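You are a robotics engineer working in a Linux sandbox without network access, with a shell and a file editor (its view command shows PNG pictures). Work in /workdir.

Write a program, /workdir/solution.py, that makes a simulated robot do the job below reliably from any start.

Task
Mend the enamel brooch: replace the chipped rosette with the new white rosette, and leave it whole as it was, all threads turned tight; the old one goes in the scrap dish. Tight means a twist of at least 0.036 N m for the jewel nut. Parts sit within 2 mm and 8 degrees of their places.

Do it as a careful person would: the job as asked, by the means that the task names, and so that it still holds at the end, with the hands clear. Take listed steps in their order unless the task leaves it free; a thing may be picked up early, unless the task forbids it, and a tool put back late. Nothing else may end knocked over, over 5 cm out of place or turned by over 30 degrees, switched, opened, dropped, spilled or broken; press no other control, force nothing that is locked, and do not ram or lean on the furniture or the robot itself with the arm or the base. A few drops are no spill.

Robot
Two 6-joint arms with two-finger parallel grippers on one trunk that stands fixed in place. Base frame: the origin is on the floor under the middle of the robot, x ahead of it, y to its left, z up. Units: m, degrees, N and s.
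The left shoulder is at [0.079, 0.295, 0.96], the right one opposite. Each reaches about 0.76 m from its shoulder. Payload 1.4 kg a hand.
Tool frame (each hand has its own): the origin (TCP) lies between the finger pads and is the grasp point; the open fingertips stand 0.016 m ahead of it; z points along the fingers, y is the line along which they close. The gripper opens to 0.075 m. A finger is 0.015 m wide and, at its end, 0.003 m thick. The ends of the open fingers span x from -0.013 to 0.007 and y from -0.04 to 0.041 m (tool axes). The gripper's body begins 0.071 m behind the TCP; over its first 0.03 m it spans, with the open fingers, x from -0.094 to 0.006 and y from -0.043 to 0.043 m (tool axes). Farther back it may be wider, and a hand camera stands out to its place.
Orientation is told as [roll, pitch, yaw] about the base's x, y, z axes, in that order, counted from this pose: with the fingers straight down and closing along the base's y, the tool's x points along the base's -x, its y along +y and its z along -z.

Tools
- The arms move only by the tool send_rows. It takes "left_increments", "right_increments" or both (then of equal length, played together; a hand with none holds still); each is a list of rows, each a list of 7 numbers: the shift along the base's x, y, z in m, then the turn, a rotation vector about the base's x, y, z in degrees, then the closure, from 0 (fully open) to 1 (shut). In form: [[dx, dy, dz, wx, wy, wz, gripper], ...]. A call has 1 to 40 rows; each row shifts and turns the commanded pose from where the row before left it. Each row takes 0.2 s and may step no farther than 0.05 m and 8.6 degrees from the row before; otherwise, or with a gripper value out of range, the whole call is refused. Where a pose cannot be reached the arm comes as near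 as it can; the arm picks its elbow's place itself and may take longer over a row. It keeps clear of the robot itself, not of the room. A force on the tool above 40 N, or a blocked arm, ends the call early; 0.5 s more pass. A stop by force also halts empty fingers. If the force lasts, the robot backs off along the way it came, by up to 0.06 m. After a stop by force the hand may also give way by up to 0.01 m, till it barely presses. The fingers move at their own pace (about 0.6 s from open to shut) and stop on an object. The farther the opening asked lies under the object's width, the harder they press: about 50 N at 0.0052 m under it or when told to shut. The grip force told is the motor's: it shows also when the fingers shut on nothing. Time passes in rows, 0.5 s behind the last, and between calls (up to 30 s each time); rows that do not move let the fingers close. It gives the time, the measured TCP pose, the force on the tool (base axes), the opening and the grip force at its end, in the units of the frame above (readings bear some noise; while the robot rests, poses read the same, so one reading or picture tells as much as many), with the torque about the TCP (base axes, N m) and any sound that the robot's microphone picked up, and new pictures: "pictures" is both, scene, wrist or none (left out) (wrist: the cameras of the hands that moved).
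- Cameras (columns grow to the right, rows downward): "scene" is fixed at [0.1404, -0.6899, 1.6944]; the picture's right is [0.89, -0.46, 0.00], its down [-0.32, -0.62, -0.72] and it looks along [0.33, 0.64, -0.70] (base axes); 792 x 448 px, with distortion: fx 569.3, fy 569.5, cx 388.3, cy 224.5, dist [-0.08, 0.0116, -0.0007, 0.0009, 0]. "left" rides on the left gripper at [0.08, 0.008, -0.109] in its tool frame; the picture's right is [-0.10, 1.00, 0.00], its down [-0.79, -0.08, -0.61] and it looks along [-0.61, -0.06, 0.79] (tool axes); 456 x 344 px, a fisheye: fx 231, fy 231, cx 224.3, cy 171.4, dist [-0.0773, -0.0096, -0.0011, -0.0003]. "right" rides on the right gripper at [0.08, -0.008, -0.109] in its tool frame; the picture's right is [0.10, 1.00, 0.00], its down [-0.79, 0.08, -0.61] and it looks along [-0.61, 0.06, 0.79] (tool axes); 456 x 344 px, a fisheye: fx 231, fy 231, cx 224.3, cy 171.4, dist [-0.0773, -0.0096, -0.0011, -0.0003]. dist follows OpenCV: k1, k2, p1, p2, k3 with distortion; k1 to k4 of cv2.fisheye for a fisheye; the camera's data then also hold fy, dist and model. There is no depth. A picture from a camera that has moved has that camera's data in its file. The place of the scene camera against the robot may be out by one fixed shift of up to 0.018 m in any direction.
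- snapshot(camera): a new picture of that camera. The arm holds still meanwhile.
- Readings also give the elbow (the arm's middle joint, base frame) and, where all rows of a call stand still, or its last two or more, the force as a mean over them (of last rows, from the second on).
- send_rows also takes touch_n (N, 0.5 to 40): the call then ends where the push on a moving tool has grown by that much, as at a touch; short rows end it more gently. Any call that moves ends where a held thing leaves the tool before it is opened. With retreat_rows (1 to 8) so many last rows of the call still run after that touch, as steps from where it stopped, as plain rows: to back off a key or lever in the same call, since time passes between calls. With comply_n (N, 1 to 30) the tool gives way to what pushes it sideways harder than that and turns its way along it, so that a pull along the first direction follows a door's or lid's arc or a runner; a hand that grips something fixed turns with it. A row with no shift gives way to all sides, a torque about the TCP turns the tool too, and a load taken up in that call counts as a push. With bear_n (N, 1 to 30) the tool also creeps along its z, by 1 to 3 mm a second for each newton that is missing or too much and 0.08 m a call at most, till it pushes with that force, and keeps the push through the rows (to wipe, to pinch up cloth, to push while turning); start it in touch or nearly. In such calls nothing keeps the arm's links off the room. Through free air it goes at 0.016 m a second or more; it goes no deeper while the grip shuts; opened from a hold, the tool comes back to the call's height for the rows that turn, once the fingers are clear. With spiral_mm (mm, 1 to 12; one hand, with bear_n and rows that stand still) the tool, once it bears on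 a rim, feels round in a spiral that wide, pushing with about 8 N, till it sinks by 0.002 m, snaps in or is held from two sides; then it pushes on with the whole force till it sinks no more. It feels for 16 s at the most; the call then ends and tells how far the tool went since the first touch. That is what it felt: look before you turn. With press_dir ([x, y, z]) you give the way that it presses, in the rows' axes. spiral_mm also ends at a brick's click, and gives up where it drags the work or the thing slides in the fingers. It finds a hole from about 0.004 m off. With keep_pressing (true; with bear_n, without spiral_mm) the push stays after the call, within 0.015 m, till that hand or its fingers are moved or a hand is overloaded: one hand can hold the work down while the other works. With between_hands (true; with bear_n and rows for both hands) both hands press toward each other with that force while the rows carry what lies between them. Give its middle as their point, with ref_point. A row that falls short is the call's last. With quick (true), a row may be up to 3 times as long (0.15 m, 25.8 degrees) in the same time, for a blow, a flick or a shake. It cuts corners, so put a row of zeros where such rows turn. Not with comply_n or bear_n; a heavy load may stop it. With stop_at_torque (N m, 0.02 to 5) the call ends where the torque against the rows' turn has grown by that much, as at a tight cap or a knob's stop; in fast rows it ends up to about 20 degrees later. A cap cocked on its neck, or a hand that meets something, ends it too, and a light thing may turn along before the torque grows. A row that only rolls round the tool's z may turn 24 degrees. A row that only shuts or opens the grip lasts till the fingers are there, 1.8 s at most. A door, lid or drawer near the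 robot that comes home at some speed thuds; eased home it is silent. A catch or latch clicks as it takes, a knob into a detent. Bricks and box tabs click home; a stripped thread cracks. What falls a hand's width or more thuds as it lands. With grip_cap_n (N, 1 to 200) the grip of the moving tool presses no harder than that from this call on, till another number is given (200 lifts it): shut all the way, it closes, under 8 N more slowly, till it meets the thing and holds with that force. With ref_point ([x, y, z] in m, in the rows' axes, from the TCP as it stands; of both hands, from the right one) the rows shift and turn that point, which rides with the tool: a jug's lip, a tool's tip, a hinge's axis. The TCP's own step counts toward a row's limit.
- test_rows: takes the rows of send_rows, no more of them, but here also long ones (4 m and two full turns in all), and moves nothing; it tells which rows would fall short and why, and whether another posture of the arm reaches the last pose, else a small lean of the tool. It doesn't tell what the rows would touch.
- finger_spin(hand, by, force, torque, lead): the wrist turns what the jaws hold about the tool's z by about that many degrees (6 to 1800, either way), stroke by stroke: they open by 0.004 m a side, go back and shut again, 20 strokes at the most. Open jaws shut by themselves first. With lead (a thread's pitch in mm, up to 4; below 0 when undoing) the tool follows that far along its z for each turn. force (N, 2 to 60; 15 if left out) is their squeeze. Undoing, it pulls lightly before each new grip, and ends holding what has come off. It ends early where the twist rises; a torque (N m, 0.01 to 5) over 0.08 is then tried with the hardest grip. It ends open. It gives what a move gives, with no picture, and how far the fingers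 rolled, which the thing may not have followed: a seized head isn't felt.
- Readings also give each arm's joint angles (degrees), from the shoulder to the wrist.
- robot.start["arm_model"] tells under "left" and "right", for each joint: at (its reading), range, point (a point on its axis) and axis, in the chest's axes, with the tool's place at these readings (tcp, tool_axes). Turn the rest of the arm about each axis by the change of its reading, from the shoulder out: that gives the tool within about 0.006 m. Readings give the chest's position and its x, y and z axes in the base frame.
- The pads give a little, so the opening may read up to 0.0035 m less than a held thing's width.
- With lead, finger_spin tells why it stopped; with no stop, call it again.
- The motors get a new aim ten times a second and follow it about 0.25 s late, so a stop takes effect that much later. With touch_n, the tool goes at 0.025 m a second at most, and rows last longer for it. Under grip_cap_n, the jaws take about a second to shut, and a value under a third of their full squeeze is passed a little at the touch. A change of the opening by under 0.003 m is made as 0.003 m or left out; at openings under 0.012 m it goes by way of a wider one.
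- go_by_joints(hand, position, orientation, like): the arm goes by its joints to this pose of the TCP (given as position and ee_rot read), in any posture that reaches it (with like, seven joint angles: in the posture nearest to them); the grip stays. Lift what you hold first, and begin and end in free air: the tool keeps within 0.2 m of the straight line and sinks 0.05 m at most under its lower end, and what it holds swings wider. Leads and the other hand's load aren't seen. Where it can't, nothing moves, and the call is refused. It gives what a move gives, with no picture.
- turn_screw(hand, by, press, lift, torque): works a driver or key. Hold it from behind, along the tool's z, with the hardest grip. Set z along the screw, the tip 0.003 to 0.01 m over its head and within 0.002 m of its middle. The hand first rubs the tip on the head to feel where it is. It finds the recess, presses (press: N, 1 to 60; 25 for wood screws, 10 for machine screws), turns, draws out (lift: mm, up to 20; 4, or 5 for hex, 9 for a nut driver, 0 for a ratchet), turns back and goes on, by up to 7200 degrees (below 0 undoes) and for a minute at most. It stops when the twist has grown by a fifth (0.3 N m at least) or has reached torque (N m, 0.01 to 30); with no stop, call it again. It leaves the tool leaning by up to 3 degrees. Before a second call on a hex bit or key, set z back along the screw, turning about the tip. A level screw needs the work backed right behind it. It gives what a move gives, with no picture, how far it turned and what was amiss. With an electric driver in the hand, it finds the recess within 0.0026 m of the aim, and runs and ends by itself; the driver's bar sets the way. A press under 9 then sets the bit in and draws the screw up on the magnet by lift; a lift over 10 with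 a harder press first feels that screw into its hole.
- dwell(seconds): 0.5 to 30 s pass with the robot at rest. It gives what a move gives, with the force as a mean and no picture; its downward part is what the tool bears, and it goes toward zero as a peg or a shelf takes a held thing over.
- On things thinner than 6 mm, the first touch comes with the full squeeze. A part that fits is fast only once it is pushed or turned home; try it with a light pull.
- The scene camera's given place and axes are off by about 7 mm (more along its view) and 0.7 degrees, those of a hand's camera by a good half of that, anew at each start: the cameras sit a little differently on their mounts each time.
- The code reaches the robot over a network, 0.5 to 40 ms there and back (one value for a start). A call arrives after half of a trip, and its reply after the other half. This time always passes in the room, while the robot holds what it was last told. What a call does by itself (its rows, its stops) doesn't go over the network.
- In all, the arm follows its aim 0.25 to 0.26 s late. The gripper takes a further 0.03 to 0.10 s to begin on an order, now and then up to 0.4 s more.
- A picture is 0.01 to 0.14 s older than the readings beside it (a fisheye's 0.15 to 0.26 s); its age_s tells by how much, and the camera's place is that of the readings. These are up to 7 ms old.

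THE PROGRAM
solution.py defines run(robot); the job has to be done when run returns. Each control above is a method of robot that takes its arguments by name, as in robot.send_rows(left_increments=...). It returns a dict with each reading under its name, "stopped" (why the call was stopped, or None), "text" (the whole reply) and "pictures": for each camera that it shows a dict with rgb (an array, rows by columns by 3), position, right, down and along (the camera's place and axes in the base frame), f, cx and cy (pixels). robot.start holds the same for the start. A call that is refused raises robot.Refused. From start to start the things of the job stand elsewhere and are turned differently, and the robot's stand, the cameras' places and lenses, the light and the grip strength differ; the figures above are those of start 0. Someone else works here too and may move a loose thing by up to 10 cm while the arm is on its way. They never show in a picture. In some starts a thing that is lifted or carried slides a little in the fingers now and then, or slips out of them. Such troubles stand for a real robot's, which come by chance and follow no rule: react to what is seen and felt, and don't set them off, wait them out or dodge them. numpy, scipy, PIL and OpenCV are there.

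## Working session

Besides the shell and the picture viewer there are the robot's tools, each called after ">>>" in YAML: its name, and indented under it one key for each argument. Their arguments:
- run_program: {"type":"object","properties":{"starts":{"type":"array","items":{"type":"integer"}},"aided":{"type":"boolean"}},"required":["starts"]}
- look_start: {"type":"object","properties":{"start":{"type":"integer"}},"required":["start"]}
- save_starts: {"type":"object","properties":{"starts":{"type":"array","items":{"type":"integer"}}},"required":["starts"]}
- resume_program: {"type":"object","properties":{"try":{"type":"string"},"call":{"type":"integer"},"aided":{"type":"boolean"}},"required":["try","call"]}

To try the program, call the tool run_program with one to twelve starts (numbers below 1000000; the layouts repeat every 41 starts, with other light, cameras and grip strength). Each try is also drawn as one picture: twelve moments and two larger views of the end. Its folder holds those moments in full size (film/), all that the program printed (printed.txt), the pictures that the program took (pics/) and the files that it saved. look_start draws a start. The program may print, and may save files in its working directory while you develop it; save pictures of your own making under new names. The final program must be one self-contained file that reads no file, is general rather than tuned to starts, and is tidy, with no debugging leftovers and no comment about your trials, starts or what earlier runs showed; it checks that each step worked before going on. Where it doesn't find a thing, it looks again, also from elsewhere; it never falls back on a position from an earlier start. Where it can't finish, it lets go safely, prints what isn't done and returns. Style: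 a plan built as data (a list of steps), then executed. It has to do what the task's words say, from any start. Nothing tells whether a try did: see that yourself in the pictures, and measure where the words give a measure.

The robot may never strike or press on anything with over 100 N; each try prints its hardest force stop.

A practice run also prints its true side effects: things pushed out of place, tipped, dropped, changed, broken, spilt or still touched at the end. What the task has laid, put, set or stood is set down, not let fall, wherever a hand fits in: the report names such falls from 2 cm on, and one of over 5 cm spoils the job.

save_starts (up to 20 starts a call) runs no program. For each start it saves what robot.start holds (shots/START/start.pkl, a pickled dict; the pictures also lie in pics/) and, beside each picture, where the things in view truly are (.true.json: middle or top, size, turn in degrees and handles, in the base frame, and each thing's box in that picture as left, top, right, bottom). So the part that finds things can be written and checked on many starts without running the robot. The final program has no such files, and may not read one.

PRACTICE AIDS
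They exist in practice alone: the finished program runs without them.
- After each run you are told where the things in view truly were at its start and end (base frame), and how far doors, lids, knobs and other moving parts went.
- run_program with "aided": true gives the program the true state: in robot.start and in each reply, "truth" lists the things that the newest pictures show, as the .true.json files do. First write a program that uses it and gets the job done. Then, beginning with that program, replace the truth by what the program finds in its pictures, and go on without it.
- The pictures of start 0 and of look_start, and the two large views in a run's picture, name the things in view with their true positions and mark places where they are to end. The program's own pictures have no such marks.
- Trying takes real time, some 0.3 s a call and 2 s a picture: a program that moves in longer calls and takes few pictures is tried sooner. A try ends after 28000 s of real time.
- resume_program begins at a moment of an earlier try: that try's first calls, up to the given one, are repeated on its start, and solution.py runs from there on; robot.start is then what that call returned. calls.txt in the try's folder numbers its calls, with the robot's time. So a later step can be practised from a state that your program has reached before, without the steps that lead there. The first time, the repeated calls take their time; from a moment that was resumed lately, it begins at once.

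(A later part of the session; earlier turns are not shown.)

View /workdir/my/v.png

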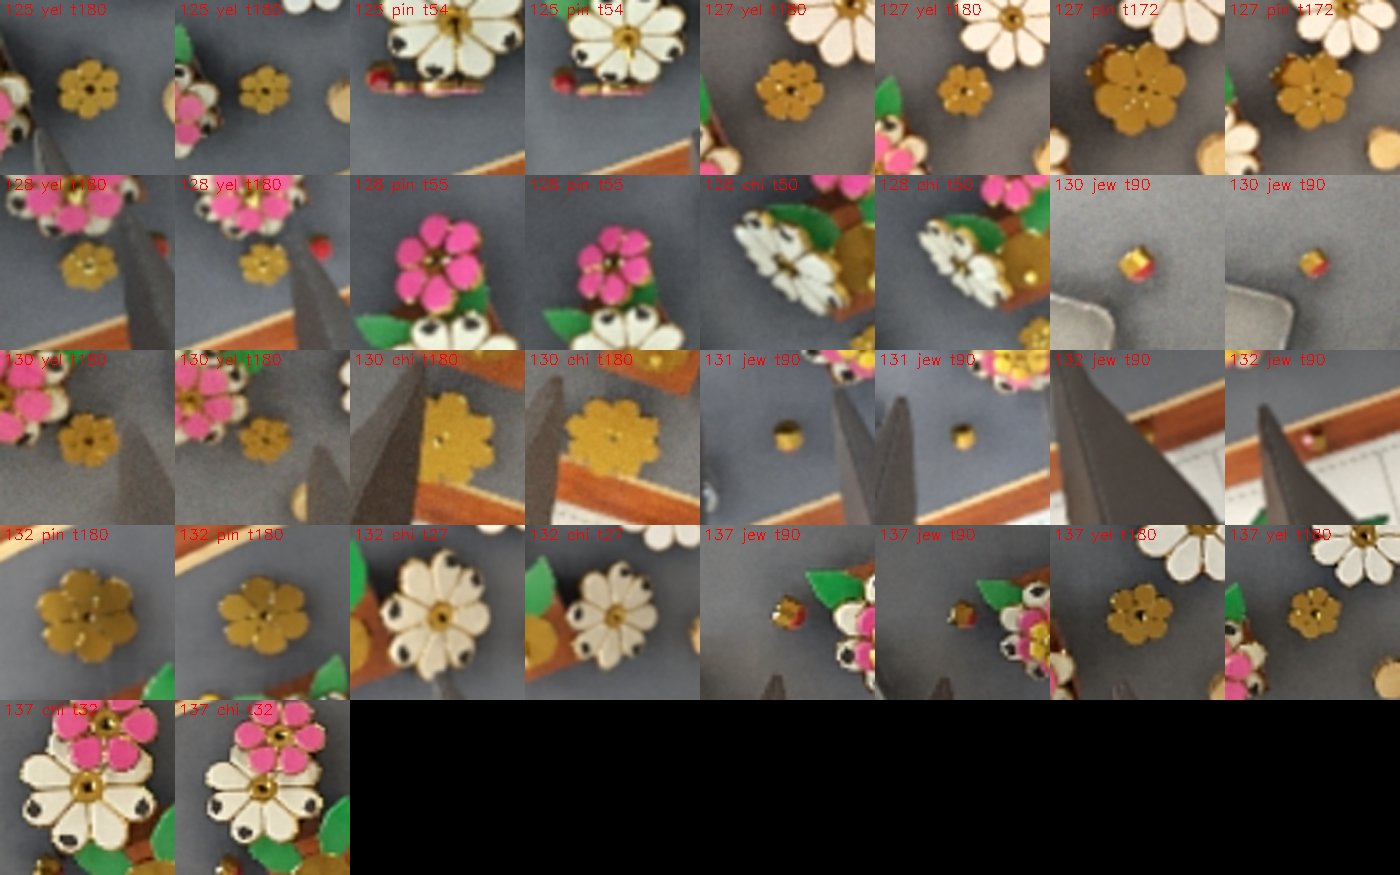

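```bash
cd /workdir && wc -l src/*.py && cat src/a_base.py src/b_pic.py
```

```text
   89 src/a_base.py
  171 src/b_pic.py
  133 src/c_board.py
  370 src/d_arm.py
  172 src/e_parts.py
  881 src/f_job.py
   95 src/z_dev.py
 1911 total
"""Mend the enamel brooch: swap the chipped rosette for the new one and screw the jewel nut tight.

The arm's readings are too coarse for a 3 mm post, so all places are given in the frame of the
brooch board (origin on the mat under the post, x away from the robot, z up), and the hand camera
measures the hand against that board. Lengths are in metres, angles in degrees.
"""
from contextlib import suppress
from itertools import product

import cv2
import numpy as np
from scipy.spatial.transform import Rotation


class Trouble(Exception):
    """A step could not be done."""


class Setback(Trouble):
    """Something went wrong that a new attempt at the step may mend."""


class Stopped(Setback):
    """The robot ended a move early."""


# ---------------------------------------------------------------- rigid motions

UP = np.array([0., 0., 1.])
FINGERS_DOWN = np.diag([-1., 1., -1.])


def pose(R=np.eye(3), p=(0, 0, 0)):
    T = np.eye(4)
    T[:3, :3], T[:3, 3] = R, p
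    return T


def inv(T):
    return pose(T[:3, :3].T, -T[:3, :3].T @ T[:3, 3])


def apply(T, points):
    return np.asarray(points) @ T[:3, :3].T + T[:3, 3]


def shift(x=0., y=0., z=0.):
    return pose(p=(x, y, z))


def turn(axis, degrees):
    return pose(Rotation.from_euler(axis, degrees, degrees=True).as_matrix())


def rotvec(R):
    return Rotation.from_matrix(R[:3, :3]).as_rotvec()


def twist(d):
    """The small motion [shift, rotation vector in radians] as a pose."""
    return pose(Rotation.from_rotvec(d[3:]).as_matrix(), d[:3])


def untwist(T):
    return np.r_[T[:3, 3], rotvec(T)]


def wrap(angle, period=360.):
    return (angle + period / 2) % period - period / 2


def yaw_of(T):
    return np.degrees(np.arctan2(T[1, 0] - T[0, 1], T[0, 0] + T[1, 1]))


def tilt_of(T):
    return np.degrees(np.arccos(np.clip(T[2, 2], -1, 1)))


def unit(v):
    return v / (np.linalg.norm(v, axis=-1, keepdims=True) + 1e-12)


def ring(angles):
    """Level unit vectors at these angles (radians)."""
    angles = np.asarray(angles, float)
    return np.stack([np.cos(angles), np.sin(angles), 0 * angles], -1)


# ---------------------------------------------------------------- pictures

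class Picture:
    """A picture of a fisheye hand camera. `camera` is its pose in the board's frame, once known."""

    def __init__(self, data, opening):
        self.rgb = data["rgb"].astype(np.float32)
        self.focal = np.array([data["f"], data.get("fy", data["f"])])
        self.middle = np.array([data["cx"], data["cy"]])
        self.dist = np.asarray(data["dist"], float)
        self.opening = opening
        self.camera = None
        self.hidden = np.zeros(self.rgb.shape[:2], bool)      # by the hand
        self.covered = self.hidden                            # the board, by the things on it

    def _bend(self, t):
        k, t2 = self.dist, t * t
        return 1 + t2 * (k[0] + t2 * (k[1] + t2 * (k[2] + t2 * k[3])))

    def project(self, camera, points):
        c = apply(inv(camera), points)
        r = np.hypot(c[..., 0], c[..., 1]) + 1e-12
        t = np.arctan2(r, c[..., 2])
        bent = np.where(t < 1.5, t * self._bend(t), 9.)
        return c[..., :2] * (bent / r)[..., None] * self.focal + self.middle

    def rays(self, pixels):
        m = (np.asarray(pixels, float) - self.middle) / self.focal
        d = np.hypot(m[..., 0], m[..., 1]) + 1e-12
        t = d
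        for _ in range(12):
            t = np.minimum(d / self._bend(t), 1.5)
        return np.concatenate([m * (np.sin(t) / d)[..., None], np.cos(t)[..., None]], -1)

    def on_plane(self, camera, rays, z=0.):
        d = rays @ camera[:3, :3].T
        return camera[:2, 3] + d[..., :2] * ((camera[2, 3] - z) / np.maximum(-d[..., 2], 1e-3))[..., None]

    def sample(self, image, pixels, how=cv2.INTER_CUBIC):
        pixels = np.asarray(pixels, np.float32)
        return cv2.remap(image, pixels[..., 0], pixels[..., 1], how)

    def shows(self, pixels, covered=False):
        size = np.array(self.hidden.shape[::-1])
        ij = np.clip(np.round(pixels).astype(int), 0, size - 1)
        return ~(self.hidden | covered)[ij[..., 1], ij[..., 0]]

    def outline(self, camera, points):
        """Mask of the pixels that the convex body with these corners covers."""
        t = np.linspace(0, 1, 4)[:, None, None, None]
        points = (points[None, :, None] * t + points[None, None, :] * (1 - t)).reshape(-1, 3)
        mask = np.zeros(self.hidden.shape, np.uint8)
        hull = cv2.convexHull(np.round(self.project(camera, points)).astype(np.int32))
        return cv2.fillConvexPoly(mask, hull, 1) > 0

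    def hide_hand(self, mount, margin):
        """Marks the gripper and the dark rim of the lens as showing nothing of the scene."""
        v, u = np.indices(self.hidden.shape)
        mask = np.hypot(u - self.middle[0], v - self.middle[1]) > .98 * self.focal[0]
        mask |= v > self.project(mount, np.array([.008, 0, -.062]))[1]
        for side in (1, -1):
            for body in FINGER_BODIES:
                mask |= self.outline(mount, (body + [0, self.opening / 2, 0]) * [1, side, 1])
        self.hidden = grow(mask, margin)
        self.hidden[:4] = self.hidden[-4:] = self.hidden[:, :4] = self.hidden[:, -4:] = True

    def edge_normals(self, camera, points, outward, along):
        """Where these edge points lie in the picture, and the picture's direction across each edge."""
        uv = self.project(camera, points)
        n = unit((self.project(camera, points + 1e-4 * along) - uv)[:, ::-1] * [1, -1])
        side = ((self.project(camera, points + 1e-4 * outward) - uv) * n).sum(1)
        return uv, n * np.where(side < 0, -1, 1)[:, None]

    def slopes(self, image, uv, n, reach):
        """The image's rise across each edge, at half-pixel steps up to `reach` pixels to either side."""
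        s = np.arange(-reach - 1.5, reach + 1.51, .5)
        across, along = n[:, None] * s[None, :, None], n[:, ::-1] * [1, -1]
        profile = sum(self.sample(image, (uv + k * along)[:, None] + across) for k in (-.8, 0, .8)) / 3
        return s[2:-2], profile[:, 4:] - profile[:, :-4]

    def jacobian(self, camera, points, n):
        """How far the points move along n (pixels) when the camera is moved by a small twist."""
        uv = self.project(camera, points)
        g = np.stack([((self.project(camera, points + 1e-6 * e) - uv) * n).sum(1) for e in np.eye(3)], 1) / 1e-6
        return -np.hstack([g, np.cross(points, g)])

    def balance(self, grey_points):
        """Takes out the colour cast and evens the brightness, by points that are known to be grey."""
        pixels = self.project(self.camera, grey_points)
        pixels = pixels[self.shows(pixels, self.covered)]
        if len(pixels) > 10:
            grey = np.median(self.sample(self.rgb, pixels[None])[0], 0)
            self.rgb = self.rgb * (np.sqrt(100 * grey.mean()) / grey).astype(np.float32)

    def warmth(self):
        """Near 0 for what is grey or white, over 0.2 for wood and gold."""
        soft = cv2.GaussianBlur(self.rgb, (0, 0), .8)
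        return (soft[..., 0] - soft[..., 2]) / (soft[..., 0] + soft[..., 2] + 10)


def grow(mask, pixels):
    kernel = cv2.getStructuringElement(cv2.MORPH_ELLIPSE, (2 * pixels + 1,) * 2)
    return cv2.dilate(mask.astype(np.uint8), kernel) > 0


def peaks(steps, slopes):
    """Place and height of the steepest rise in each row; the height is 0 where there is no peak."""
    rows, k = np.arange(len(slopes)), np.argmax(slopes[:, 1:-1], 1) + 1
    a, b, c = slopes[rows, k - 1], slopes[rows, k], slopes[rows, k + 1]
    place = steps[k] + .25 * np.clip((a - c) / np.minimum(a - 2 * b + c, -1e-6), -2, 2)
    return place, np.where((b >= a) & (b >= c), b, 0)


def robust_step(A, r, weights, scale, prior, pull):
    """Solves A x = r without heeding outliers, against the prior (x + pull)' prior (x + pull)."""
    x = np.zeros(A.shape[1])
    for _ in range(6):
        w = weights / (1 + ((r - A @ x) / scale) ** 2)
        H = A.T @ (A * w[:, None])
        x = np.linalg.solve(H + prior, A.T @ (w * r) - prior @ pull)
    return x, H


# ---------------------------------------------------------------- the camera's place on the hand

# One finger in the tool's frame, with y counted from its gripping face.
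FINGER_BODIES = [
    np.array([[.0065, 0, .0154], [.0065, .003, .0154], [-.006, 0, .0154], [.0055, .0078, -.010],
              [.0055, 0, -.010], [-.027, 0, -.010]]),
    np.array([[.0055, .0078, -.010], [.0055, 0, -.010], [-.027, 0, -.010], [.0055, .034, -.072],
              [.0055, 0, -.072], [-.09, 0, -.072]])]


def finger_edges(opening):
    """Points on the outline of both fingers, with the outward and the lengthwise direction."""
    z, t = np.linspace(.0124, -.0306, 22), np.linspace(0, 1, 16)
    back = np.c_[0 * z + .0055, np.interp(z, [-.0306, -.0102, .0124], [.01607, .0076, .00358]), z]
    face = np.c_[-.0065 - .03 * t, np.interp(t, [0, .35, 1], [-.0002, -.0003, .0008]), .0139 - .036 * t]
    points = np.vstack([back, face, [.0064, .0013, .0154]]) + [0, opening / 2, 0]
    outward = np.repeat([[0, 1., 0], [0, -1, 0], [1, 0, 0]], [22, 16, 1], 0)
    along = np.repeat([[0, .3, -1], [-.6, 0, -.72], [0, 1, 0]], [22, 16, 1], 0)
    return [np.vstack([a, a * [1, -1, 1]]) for a in (points, outward, along)]


def calibrate_mount(pictures, nominal):
    """The camera's pose in the tool's frame, from the outline of the fingers, and its uncertainty."""
    def contrast(picture, mount, reach):
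        points, outward, along = finger_edges(picture.opening)
        uv, n = picture.edge_normals(mount, points, outward, along)
        steps, slopes = picture.slopes(picture.rgb, uv, n, reach)
        return picture.jacobian(mount, points, n), steps, np.linalg.norm(slopes, axis=2)

    line = np.arange(-.013, .0131, .001)
    shifts = np.stack(np.meshgrid(line, line, line), -1).reshape(-1, 3)
    score = -.5 * (shifts ** 2).sum(1) / .0035 ** 2
    for picture in pictures:
        A, steps, slopes = contrast(picture, nominal, 22)
        edge = np.tanh(slopes / 25) - np.tanh(np.roll(slopes, 6, 1) / 25)
        k = np.clip(np.round((shifts @ A[:, :3].T - steps[0]) * 2).astype(int), 0, len(steps) - 1)
        score += edge[np.arange(len(A)), k].sum(1)
    mount = shift(*shifts[np.argmax(score)]) @ nominal
    prior = np.diag([1 / .0035 ** 2] * 3 + [1 / .005 ** 2] * 3) * .5 ** 2
    for reach, scale in ((4, 1.5), (3, .8), (2, .5), (2, .3), (2, .3)):
        found = [contrast(picture, mount, reach) for picture in pictures]
        r, height = np.hstack([peaks(steps, slopes) for _, steps, slopes in found])
        weights = (height > 9) * height ** 2 / (height ** 2 + 25 ** 2)
        x, H = robust_step(np.vstack([f[0] for f in found]), r, weights, scale, prior, untwist(mount @ inv(nominal)))
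        mount = twist(x) @ mount
    return mount, .5 * np.sqrt(np.trace(np.linalg.inv(H + prior)[:3, :3]))
```

```bash
cd /workdir && cat src/c_board.py src/d_arm.py
```

```text
# ---------------------------------------------------------------- the board

MAT = np.array([.104, .244])            # half sizes of the grey mat
BOARD = np.array([.1093, .2497])        # half sizes of the wooden board under it
MAT_THICKNESS = .0013
PEGS = np.array([[-.04, .17], [.05, .095], [.05, .17], [-.04, .095]])
PEG_RADIUS, PEG_HEIGHT = .012, .008
BLOCK, BLOCK_HEIGHT = .024, .024        # half size and height of the block that holds the brooch
MAT_POINTS = np.array([[x, y, 0] for x in np.linspace(-.09, .09, 7) for y in np.linspace(-.22, .22, 15)])
BENCH_HEIGHTS = (.76, .72, .80, .68, .84)

# Colour mixes in which the edges of the mat, the board, a peg and the block are clean steps.
EDGE_MIXES = np.array([[1, 0, -.55], [0, -1, 0], [1, 0, -1], [1, 0, -1]], np.float32)
EDGE_WEIGHTS = np.array([1, 1, 2, 1.5])
EDGE_BLUR = np.array([-.45, .3, .2, .1])    # pixels by which blur shifts these edges


def board_edges(eye):
    """Points on the board's edges as seen from `eye`: place, rising side, direction and kind."""
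    found = []

    def line(a, b, rising, kind, count):
        t = (np.arange(count)[:, None] + .5) / count
        a, b = np.array(a, float), np.array(b, float)
        found.append((a + t * (b - a), np.tile(rising, (count, 1)), np.tile(unit(b - a), (count, 1)), [kind] * count))

    for s in (1, -1):
        for (x, y), kind in ((MAT, 0), (BOARD, 1)):
            for a, b, rising, count in (((s * x, -y), (s * x, y), (s, 0), 80), ((-x, s * y), (x, s * y), (0, s), 34)):
                beyond = np.dot(eye[:2] - a, rising) > 0
                if not (kind and beyond):
                    z = -MAT_THICKNESS * (kind or beyond)
                    line((*a, z), (*b, z), (*rising, 0), kind, count)
        if s * eye[0] > .06:
            line((s * BLOCK, -.022, 0), (s * BLOCK, .022, 0), (-s, 0, 0), 3, 20)
        if s * eye[1] > .06:
            line((-.022, s * BLOCK, 0), (.022, s * BLOCK, 0), (0, -s, 0), 3, 20)
    for peg in PEGS:
        away = np.arctan2(peg[1] - eye[1], peg[0] - eye[0])
        for angles, z in ((np.linspace(-1.4, 1.4, 16), PEG_HEIGHT), (np.pi + np.linspace(-1.3, 1.3, 6), 0)):
            u = ring(away + angles)
            found.append((np.r_[peg, z] + PEG_RADIUS * u, -u, np.cross(UP, u), [2] * len(u)))
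    return [np.concatenate(column) for column in zip(*found)]


def track_board(picture, camera, guess, spread):
    """Refines the camera's pose on the board's edges, given a guess and its covariance.

    Returns the pose, its information matrix and the share of the edge points that agree with it.
    """
    images = [picture.rgb @ mix for mix in EDGE_MIXES]
    noise = .6
    prior = np.linalg.inv(spread) * noise ** 2
    for reach, scale in ((7, 3), (5, 1.5), (3, 1), (2, .6), (2, .35), (1.5, .25)):
        points, rising, along, kind = board_edges(camera[:3, 3])
        uv, n = picture.edge_normals(camera, points, rising, along)
        seen = picture.shows(uv, picture.covered) & ((kind != 1) | (reach < 4))
        r, height = np.zeros((2, len(uv)))
        for k in np.unique(kind[seen]):
            these = seen & (kind == k)
            r[these], height[these] = peaks(*picture.slopes(images[k], uv[these], n[these], reach))
        r -= EDGE_BLUR[kind]
        good = height > np.where(kind == 3, 8, 12)
        if good.sum() < 25:
            return guess, np.zeros((6, 6)), 0.
        A = picture.jacobian(camera, points[good], n[good])
        x, H = robust_step(A, r[good], EDGE_WEIGHTS[kind[good]], scale, prior, untwist(camera @ inv(guess)))
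        camera = twist(x) @ camera
    agree = np.zeros(len(uv), bool)
    agree[good] = np.abs(r[good] - A @ x) < .7
    on_pegs = agree[seen & (kind == 2)]
    return camera, H / noise ** 2, min(agree[seen].mean(), on_pegs.mean() + .2 if len(on_pegs) > 15 else 1)


def pull_to_mat(picture, guess, start):
    """Draws a rough camera pose (`start` metres off) onto the mat's border and the pegs."""
    warmth = cv2.GaussianBlur(np.clip(picture.warmth(), 0, .28), (0, 0), .7)
    border = (warmth < .14) & grow(warmth >= .14, 1) & ~picture.hidden
    uv = np.argwhere(border)[:, ::-1].astype(float)
    n = unit(np.stack([cv2.Sobel(warmth, cv2.CV_32F, *d)[border] for d in ((1, 0), (0, 1))], 1))
    rays, beside = picture.rays(uv), picture.rays(uv + n)
    sides, half = np.array([[-1., 0], [1, 0], [0, -1], [0, 1]]), np.repeat(MAT, 2)
    at_eye = np.eye(6)
    at_eye[:3, 3:] = -np.cross(np.eye(3), guess[:3, 3]).T
    prior = at_eye.T @ np.diag([1 / .02 ** 2] * 3 + [1 / .08 ** 2] * 3) @ at_eye
    camera = guess
    for tolerance in np.geomspace(start, .002, 10):
        at = picture.on_plane(camera, rays)
        step = picture.on_plane(camera, beside) - at
        facing, k = unit(step), np.argmax(step @ sides.T, 1)
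        rising = sides[k]
        off = (at * rising).sum(1) - half[k]
        good = ((facing * rising).sum(1) > .9) & (np.abs(off) < 2 * tolerance)
        good &= (np.abs(at) < MAT + 2 * tolerance).all(1) & (np.linalg.norm(step, axis=1) < .008)
        points = np.c_[at - off[:, None] * rising, 0 * off]
        radial = picture.on_plane(camera, rays, PEG_HEIGHT / 2)[:, None] - PEGS[:3]
        miss = np.linalg.norm(radial + unit(facing)[:, None] * PEG_RADIUS, axis=2)
        j = np.argmin(miss, 1)
        on_peg = (miss.min(1) < 2 * tolerance + .003) & ~good
        points[on_peg] = np.c_[PEGS[j] - facing * PEG_RADIUS, 0 * off + PEG_HEIGHT / 2][on_peg]
        rising = np.where(on_peg[:, None], facing, rising)
        off = np.where(on_peg, np.maximum(miss.min(1) - .002, 0), off)
        good |= on_peg
        if good.sum() < 30:
            break
        rising = np.c_[rising, 0 * off][good]
        q, across = picture.edge_normals(camera, points[good], rising, np.cross(UP, rising))
        A, w = picture.jacobian(camera, points[good], across), 1 / (1 + (off[good] / tolerance) ** 2) ** 2
        r = ((uv[good] - q) * across).sum(1)
        x, _ = robust_step(A, r, w, 1e3, prior * (tolerance / .001) ** 2, untwist(camera @ inv(guess)))
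        camera = twist(x) @ camera
    return camera


def board_guesses(picture, camera):
    """Likely poses of the board in the frame in which the camera's pose is given, the best first."""
    cell, band = .006, .024
    grey = np.where(picture.warmth() < .14, 1., -1.).astype(np.float32) * ~picture.hidden
    x, y = np.meshgrid(np.arange(-.1, 1.1, cell), np.arange(-.8, .8, cell), indexing="ij")
    u = np.stack(np.meshgrid(*[np.arange(-50, 51) * cell] * 2, indexing="ij"), -1)
    found = []
    for height in BENCH_HEIGHTS:
        top = picture.sample(grey, picture.project(camera, np.stack([x, y, 0 * x + height], -1)), cv2.INTER_LINEAR)
        for yaw in range(-90, 90, 5):
            outside = (np.abs(u @ turn("z", yaw)[:2, :2]) - MAT).max(-1)
            template = np.select([outside < -band, outside < 0, outside < band], [.3, 1, -1.3], 0).astype(np.float32)
            score = cv2.filter2D(top, -1, template, borderType=cv2.BORDER_CONSTANT)
            best = np.unravel_index(np.argmax(score), score.shape)
            found.append((score[best] * (1 - abs(height - BENCH_HEIGHTS[0])), x[best], y[best], height, yaw))
    found.sort(reverse=True)
    return [shift(*f[1:4]) @ turn("z", f[4] + flip) for f in found[:6] for flip in (0, 180)]


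# ---------------------------------------------------------------- one arm

JOINTS = [0, 1, 3, 4, 5, 6]                             # the third of the seven readings is no joint
FRICTION = np.array([.47, 1.6, .95, .85, .85, .85])     # how far a joint trails its command
PULSE = np.array([.78, 2.6, 1.3, 1.35, 1.35, 1.2])      # the short push that just moves a joint
SCATTER = np.array([.07, .16, .25, .14, .06, .07])      # how far such a push may miss
BACKLASH = np.array([.15, .06, .06, .06, .08, .06])     # play between a motor and its link
STRAIGHT_ELBOW = 13.7                                   # the elbow's reading when the arm is stretched out
EASY = 45.                                              # the ease from which the arm keeps steady
TIP = np.array([0., 0., .016])                          # between the fingertips, in the tool's frame
OPENING = .075


def grip_pose(point, yaw, lean=0.):
    """The tool's pose with its fingertips about `point`, leaning toward the camera's side."""
    return shift(*point) @ turn("z", yaw) @ turn("y", -lean) @ pose(FINGERS_DOWN) @ shift(*-TIP)


def hand_yaw(tool):
    return yaw_of(tool @ pose(FINGERS_DOWN))


class Arm:
    """Moves one arm by its joints against their friction, and tracks where it truly is on the board."""

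    def __init__(self, robot, side):
        self.robot, self.side = robot, side
        start, model = robot.start, robot.start["arm_model"][side]
        chest = pose(np.array(start["chest axes"]).T, start["chest position"])
        self.zero, self.limits = np.array(model["at"])[JOINTS], np.array(model["range"], float)[JOINTS]
        self.limits += np.array([[5, -5], [5, -5], [16, -5], [3, -3], [4, -4], [4, -4]])
        self.pivots = apply(chest, np.array(model["point"])[JOINTS])
        self.axes = unit(np.array(model["axis"])[JOINTS] @ chest[:3, :3].T)
        self.home = chest @ pose(Rotation.from_matrix(np.array(model["tool_axes"]).T).as_matrix(), model["tcp"])
        self.q = self.read_joints(start)
        self.reading, self.command, self.closure = start, self.q.copy(), 0.
        self.unsent = np.zeros(6)                       # what is left over, as rows count in four decimals
        self.pulse, self.friction = PULSE, FRICTION     # both are learnt as the arm moves
        self.bias = np.zeros(6)                         # command less angle at which a joint is at rest
        self.base = np.eye(4)                           # the robot's base in the board's frame
        self.offset, self.play = np.zeros((2, 6))       # true joint angle less its reading
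        self.doubt = None                               # covariance of base, offset and play
        data = start["pictures"][side]
        axes = Rotation.from_matrix(np.array([data["right"], data["down"], data["along"]]).T)
        self.nominal_mount = inv(self.forward(self.q)) @ pose(axes.as_matrix(), data["position"])
        self.mount = self.nominal_mount
        self.finger_pictures = [Picture(data, self.opening)]

    # -- kinematics

    def chain(self, q):
        """The tool's pose at these joint angles, and each joint's twist."""
        T, twists = np.eye(4), []
        for axis, pivot, angle in zip(self.axes, self.pivots, np.radians(q - self.zero)):
            a, p = T[:3, :3] @ axis, apply(T, pivot)
            twists.append([p[1] * a[2] - p[2] * a[1], p[2] * a[0] - p[0] * a[2], p[0] * a[1] - p[1] * a[0], *a])
            R = cv2.Rodrigues(axis * angle)[0]
            T = T @ pose(R, pivot - R @ pivot)
        return T @ self.home, np.array(twists).T

    def forward(self, q):
        return self.chain(q)[0]

    def rates(self, q, point):
        """Motion of a point of the tool (metres) and the tool's turn (radians), per degree of each joint."""
        T, twists = self.chain(q)
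        linear = twists[:3] + np.cross(twists[3:].T, apply(T, point)).T
        return T, np.radians(np.vstack([linear, twists[3:]]))

    def read_joints(self, reading):
        """The joint angles, made finer with the help of the tool's pose."""
        q = np.array(reading[self.side + "_joint angles"])[JOINTS]
        T, J = self.rates(q, np.zeros(3))
        R = Rotation.from_euler("xyz", reading[self.side + "_ee_rot"], degrees=True).as_matrix() @ FINGERS_DOWN
        miss = np.r_[reading[self.side + "_position"] - T[:3, 3], rotvec(R @ T[:3, :3].T)]
        w = np.repeat([1e4, 1e3], 3)
        A = np.vstack([J * w[:, None], np.eye(6) / .06])
        return q + np.linalg.lstsq(A, np.r_[miss * w, np.zeros(6)], rcond=None)[0]

    def solve(self, target, near=None):
        """Joint readings at which the tool truly has this pose on the board, or None."""
        target = inv(self.base) @ target
        q = (self.q if near is None else near) + self.offset
        q[2] = max(q[2], STRAIGHT_ELBOW + 15)
        for _ in range(25):
            T, J = self.rates(q, np.zeros(3))
            miss = np.r_[target[:3, 3] - T[:3, 3], rotvec(target @ inv(T))]
            if np.abs(miss).max() < 1e-5:
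                q = q - self.offset
                q[5] = wrap(q[5])
                return q if self.margin(q) >= 0 else None
            step = np.linalg.solve(J.T @ J + 1e-10 * np.eye(6), J.T @ miss)
            step *= min(1, 30 / np.abs(step).max())
            q = q + step * min(1, .6 * (q[2] - STRAIGHT_ELBOW) / max(-step[2], 1e-6))
        return None

    def heading(self, point):
        """The direction in which the arm stretches out to a point of the board."""
        x, y, _ = point - apply(self.base, self.pivots[0])
        return np.degrees(np.arctan2(y, x))

    def ease(self, targets):
        """How many degrees the joints keep from their limits at these poses; negative if one is out of reach."""
        q, least = self.q, np.inf
        for target in targets:
            q = self.solve(target, q)
            if q is None:
                return -1.
            least = min(least, q[2] - self.limits[2, 0], 5 * self.margin(q))
        return least

    def margin(self, q):
        return min((q - self.limits[:, 0]).min(), (self.limits[:, 1] - q).min())

    @property
    def tool(self):
        """The tool's true pose on the board."""
        return self.base @ self.forward(self.q + self.offset + self.play)

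    @property
    def tip(self):
        return apply(self.tool, TIP)

    @property
    def opening(self):
        return self.reading[self.side + "_gripper_width"]

    # -- readings and pictures

    def note(self, reading):
        """Takes in a reply of the robot: the play follows the motors, and doubt grows with the way gone."""
        q = self.read_joints(reading)
        moved, self.q, self.reading = q - self.q, q, reading
        moved = moved * (np.abs(moved) > .05)
        self.play = np.clip(self.play - moved, np.minimum(self.play, -BACKLASH), np.maximum(self.play, BACKLASH))
        if self.doubt is not None:
            kept = np.exp(-np.abs(moved) / .5)
            self.play = np.where(kept < .3, np.clip(self.play, -BACKLASH, BACKLASH), self.play)
            keep = np.r_[np.ones(12), kept]
            growth = np.r_[np.zeros(6), .002 * np.abs(moved), .15 ** 2 * (1 - kept ** 2) + .02 ** 2]
            self.doubt = self.doubt * np.outer(keep, keep) + np.diag(growth)

    def jostled(self):
        """Allows for the loose board having been shifted by the hand."""
        self.doubt = self.doubt + np.diag(np.r_[.001, .001, 0, 0, 0, .008, np.zeros(12)] ** 2)

    def snapshot(self):
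        picture = Picture(self.robot.snapshot(camera=self.side)["pictures"][self.side], self.opening)
        picture.hide_hand(self.mount, 4)
        return picture

    def camera_rates(self):
        """The camera's twist on the board per unit of base, offset and play."""
        twists = self.chain(self.q + self.offset + self.play)[1]
        turns = self.base[:3, :3] @ twists[3:]
        joints = np.radians(np.vstack([self.base[:3, :3] @ twists[:3] + np.cross(self.base[:3, 3], turns.T).T, turns]))
        return np.hstack([np.eye(6), joints, joints])

    def register(self, picture):
        """Finds the board in a picture and corrects the arm's model by it. Tells whether that worked."""
        guess, J = self.tool @ self.mount, self.camera_rates()
        spread = J @ self.doubt @ J.T + np.diag([1e-4 ** 2] * 3 + [5e-4 ** 2] * 3)
        sure = np.sqrt(np.trace(spread[3:, 3:])) < .02
        best = None
        for start in (0, .012, .03) if sure else (.03, .012):
            camera = pull_to_mat(picture, guess, start) if start else guess
            result = track_board(picture, camera, guess, spread * (4 if start else 1))
            best = result if best is None or result[2] > best[2] else best
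            if best[2] > .72:
                break
        camera, information, picture.share = best
        picture.camera = guess
        if picture.share < .55:
            return False
        prior = np.linalg.inv(self.doubt)
        gain = self.doubt @ J.T @ np.linalg.inv(spread)
        picture.jump = untwist(inv(guess @ inv(self.mount)) @ camera @ inv(self.mount))
        for _ in range(3):
            x = gain @ untwist(camera @ inv(self.tool @ self.mount))
            self.base = twist(x[:6]) @ self.base
            self.offset, self.play = self.offset + x[6:12], self.play + x[12:]
        self.doubt = np.linalg.inv(prior + J.T @ information @ J)
        picture.camera = self.tool @ self.mount
        picture.doubt = J @ self.doubt @ J.T
        return True

    def find_board(self, picture):
        """Looks for the board anywhere in the picture."""
        best = (0, None)
        for board in board_guesses(picture, self.forward(self.q) @ self.mount):
            self.start_tracking(inv(board))
            self.register(picture)
            best = max(best, (picture.share, board), key=lambda b: b[0])
            if picture.share > .8:
                return True
        self.start_tracking(inv(best[1]))
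        return self.register(picture) and picture.share > .65

    def relocate(self, picture):
        """Finds the board near where it was or, failing that, anywhere; the arm's own errors stay known."""
        known = self.base, self.offset, self.play, self.doubt
        self.doubt = self.doubt + np.diag(np.r_[.02, .02, 0, 0, 0, .1, np.zeros(12)] ** 2)
        if self.register(picture) and picture.share > .65 or self.find_board(picture):
            return True
        self.base, self.offset, self.play, self.doubt = known
        return False

    def calibrate(self):
        """Measures the camera's place on the hand again, with one more picture of the fingers."""
        self.finger_pictures.append(self.snapshot())
        self.mount, u = calibrate_mount(self.finger_pictures, self.nominal_mount)
        self.doubt = self.doubt + np.diag(np.r_[np.zeros(6), [.3] * 6, np.zeros(6)] ** 2)
        log("mount", (self.mount - self.nominal_mount)[:3, 3] * 1e3, u * 1e3)

    def start_tracking(self, base):
        self.base, self.offset, self.play = base, np.zeros(6), np.zeros(6)
        self.doubt = np.diag(np.r_[.03, .03, .03, .006, .006, .1, [2.] * 6, [.15] * 6] ** 2)

    # -- moving

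    def send(self, commands, **options):
        """Runs through these joint commands, one row each (more where a row would be too long)."""
        rows, last = [], self.forward(self.command)
        for q in commands:
            T = self.forward(q)
            step = np.r_[T[:3, 3] - last[:3, 3], np.degrees(rotvec(T @ inv(last)))]
            parts = int(max(np.linalg.norm(step[:3]) / .048, np.linalg.norm(step[3:]) / 8.4)) + 1
            for _ in range(parts):
                row = np.round(step / parts + self.unsent, 4)
                self.unsent = self.unsent + step / parts - row
                rows.append([*map(float, row), self.closure])
            last = T
        for i in range(0, len(rows), 40):
            reply = self.robot.send_rows(**{self.side + "_increments": rows[i:i + 40]}, **options)
            self.note(reply)
            if reply["stopped"] or "out of reach" in reply["text"]:
                self.rest()
                raise Stopped(reply["stopped"] or "a move fell short")
        self.command = np.array(commands[-1], float)

    def rest(self):
        """Makes the present pose the commanded one, which is not known exactly after a stop."""
        self.command, self.unsent = self.q.copy(), np.zeros(6)
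        now = [list(self.reading[f"{self.side}_{name}"]) for name in ("position", "ee_rot", "joint angles")]
        with suppress(self.robot.Refused):
            self.note(self.robot.go_by_joints(hand=self.side, position=now[0], orientation=now[1], like=now[2]))

    def follow(self, path, free=True, **options):
        """Moves through these joint angles, a row each, leading every joint by its friction."""
        path, start = np.array(path), self.q
        steps = np.diff(np.vstack([start, path]), axis=0)
        commands = list(path + self.bias + np.clip(steps / .08, -1, 1) * self.friction)
        self.send(commands + [commands[-1], path[-1] + self.bias], **options)
        if free:
            lag = path[-1] - self.q
            way = np.sign(steps[-1]) * (np.abs(steps[-2:]).min(0) > .08) * (np.abs(path[-1] - start) > 1.5)
            short = .15 * np.clip(lag * way, -1, 1)
            self.friction = np.clip(self.friction + short, .6 * FRICTION, 1.5 * FRICTION)
            self.bias = np.clip(self.bias + .4 * short * way, -.4, .4)

    def line(self, target, speed=.02, point=TIP):
        """Joint angles that take a point of the tool straight to where the target pose has it, or None."""
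        start = self.base @ self.forward(self.q + self.offset)
        a, b = apply(start, point), apply(target, point)
        ahead = self.heading((a + b) / 2)
        spin = wrap(hand_yaw(target) - ahead) - wrap(hand_yaw(start) - ahead)
        rest = rotvec(inv(turn("z", spin) @ start) @ target)
        count = int(1.25 * max(np.linalg.norm(b - a) / speed, (abs(spin) + np.degrees(np.linalg.norm(rest))) / 6.5)) + 2
        path, q = [], self.q
        for t in np.arange(1, count + 1) / count:
            t -= .1 * np.sin(2 * np.pi * t)
            R = (turn("z", t * spin) @ start @ twist(np.r_[0, 0, 0, t * rest]))[:3, :3]
            q = self.solve(pose(R, a + t * (b - a) - R @ point), q)
            if q is None:
                return None
            path.append(q)
        return path

    def go(self, target, speed=.02, free=True, point=TIP, **options):
        path = self.line(target, speed, point)
        if path is None:
            end = self.solve(target)
            if end is None:
                raise Setback("the place is out of the arm's reach")
            path = np.linspace(self.q, end, int(np.abs(end - self.q).max() / 5) + 4)[1:]
        self.follow(path, free, **options)

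    def nudge(self, change, free=True, harder=0.):
        """Turns joints by small angles with one short push each. Tells which of them stuck."""
        way, start = np.sign(change), self.q
        self.send([start + self.bias + way * (self.pulse + harder) + 1.25 * change, start + self.bias + change])
        moved = self.q - start
        stuck = (way != 0) & (np.abs(moved) < np.maximum(.04, .25 * np.abs(change)))
        if free:
            short = .25 * np.clip((change - moved) * way, -.5, .35) + .03 * stuck
            self.pulse = np.clip(self.pulse + short, .6 * PULSE, 1.7 * PULSE)
            self.bias = np.clip(self.bias + .4 * short * way, -.4, .4)
        return stuck

    def miss(self, target, point=TIP):
        """Shift of a point of the tool, and turn of the tool, that are still needed."""
        tool = self.tool
        return np.r_[apply(target, point) - apply(tool, point), np.degrees(rotvec(target @ inv(tool)))]

    def is_near(self, target, across, height, angle=1.5, point=TIP):
        miss = np.abs(self.miss(target, point))
        return np.hypot(*miss[:2]) < across and miss[2] < height and miss[3:].max() < angle

    def creep(self, target, across, height, angle=1., point=TIP, free=True, stride=.004, tries=6):
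        """Nudges the tool to the target, a short stride up or down at a time. Gives up where it is blocked."""
        tolerance = np.array([across, across, height, angle, angle, angle])
        harder, stalls = np.zeros(6), 0
        for _ in range(tries + int(abs(self.miss(target, point)[2]) / stride * 1.5)):
            if self.is_near(target, across, height, angle, point):
                return True
            miss = self.miss(target, point)
            miss[2] = np.clip(miss[2], -stride * (np.hypot(*miss[:2]) < across + .0015), stride)
            J = self.rates(self.q + self.offset, point)[1]
            J = np.vstack([self.base[:3, :3] @ J[:3], np.degrees(self.base[:3, :3] @ J[3:])])
            change = fewest_joints(J / tolerance[:, None], miss / tolerance)
            change *= np.abs(change) > .02
            if not change.any():
                break
            change *= min(1, 2 / np.abs(change).max())
            slack = np.clip(self.play + np.sign(change) * BACKLASH, -2 * BACKLASH, 2 * BACKLASH)
            before = self.tip[2]
            stuck = self.nudge(change + slack * (slack * change > 0), free, harder)
            if not free:
                harder = np.minimum((harder + .15 * PULSE) * stuck, .4 * PULSE)
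                stalls = (stalls + 1) * (miss[2] < -height and self.tip[2] - before > .3 * miss[2])
                if stalls == 3:
                    break
        return False

    def set_opening(self, width):
        self.closure = float(np.clip(1 - width / OPENING, 0, 1))
        if abs(width - self.opening) > .002:
            self.send([self.command] * 2)

    def shut(self, squeeze):
        self.closure = 1.
        self.send([self.command] * 4, grip_cap_n=squeeze)

    def hover(self, x, y):
        """Moves the hand at its present height to a place in the robot's own frame."""
        self.start_tracking(np.eye(4))
        self.go(grip_pose([x, y, self.tip[2]], 0, 12))

    def park(self):
        """Moves the hand out of the other arm's way."""
        self.hover(.27, 1.05 * self.pivots[0, 1])


def fewest_joints(J, miss):
    """Joint changes that cancel most of the miss; each joint used costs its own scatter."""
    best = (np.inf, None)
    for code in range(1, 64):
        used = (code >> np.arange(6)) & 1 > 0
        A = J[:, used]
        x = np.linalg.solve(A.T @ A + .3 * np.eye(A.shape[1]), A.T @ miss)
        left = np.abs(A @ x - miss)
        cost = (left ** 2 + 20 * np.maximum(left - .7, 0) ** 2).sum()
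        cost += (A ** 2).sum(0) @ (SCATTER[used] ** 2 + (.15 * x) ** 2)
        if cost < best[0]:
            change = np.zeros(6)
            change[used] = x
            best = (cost, change)
    return best[1]
```

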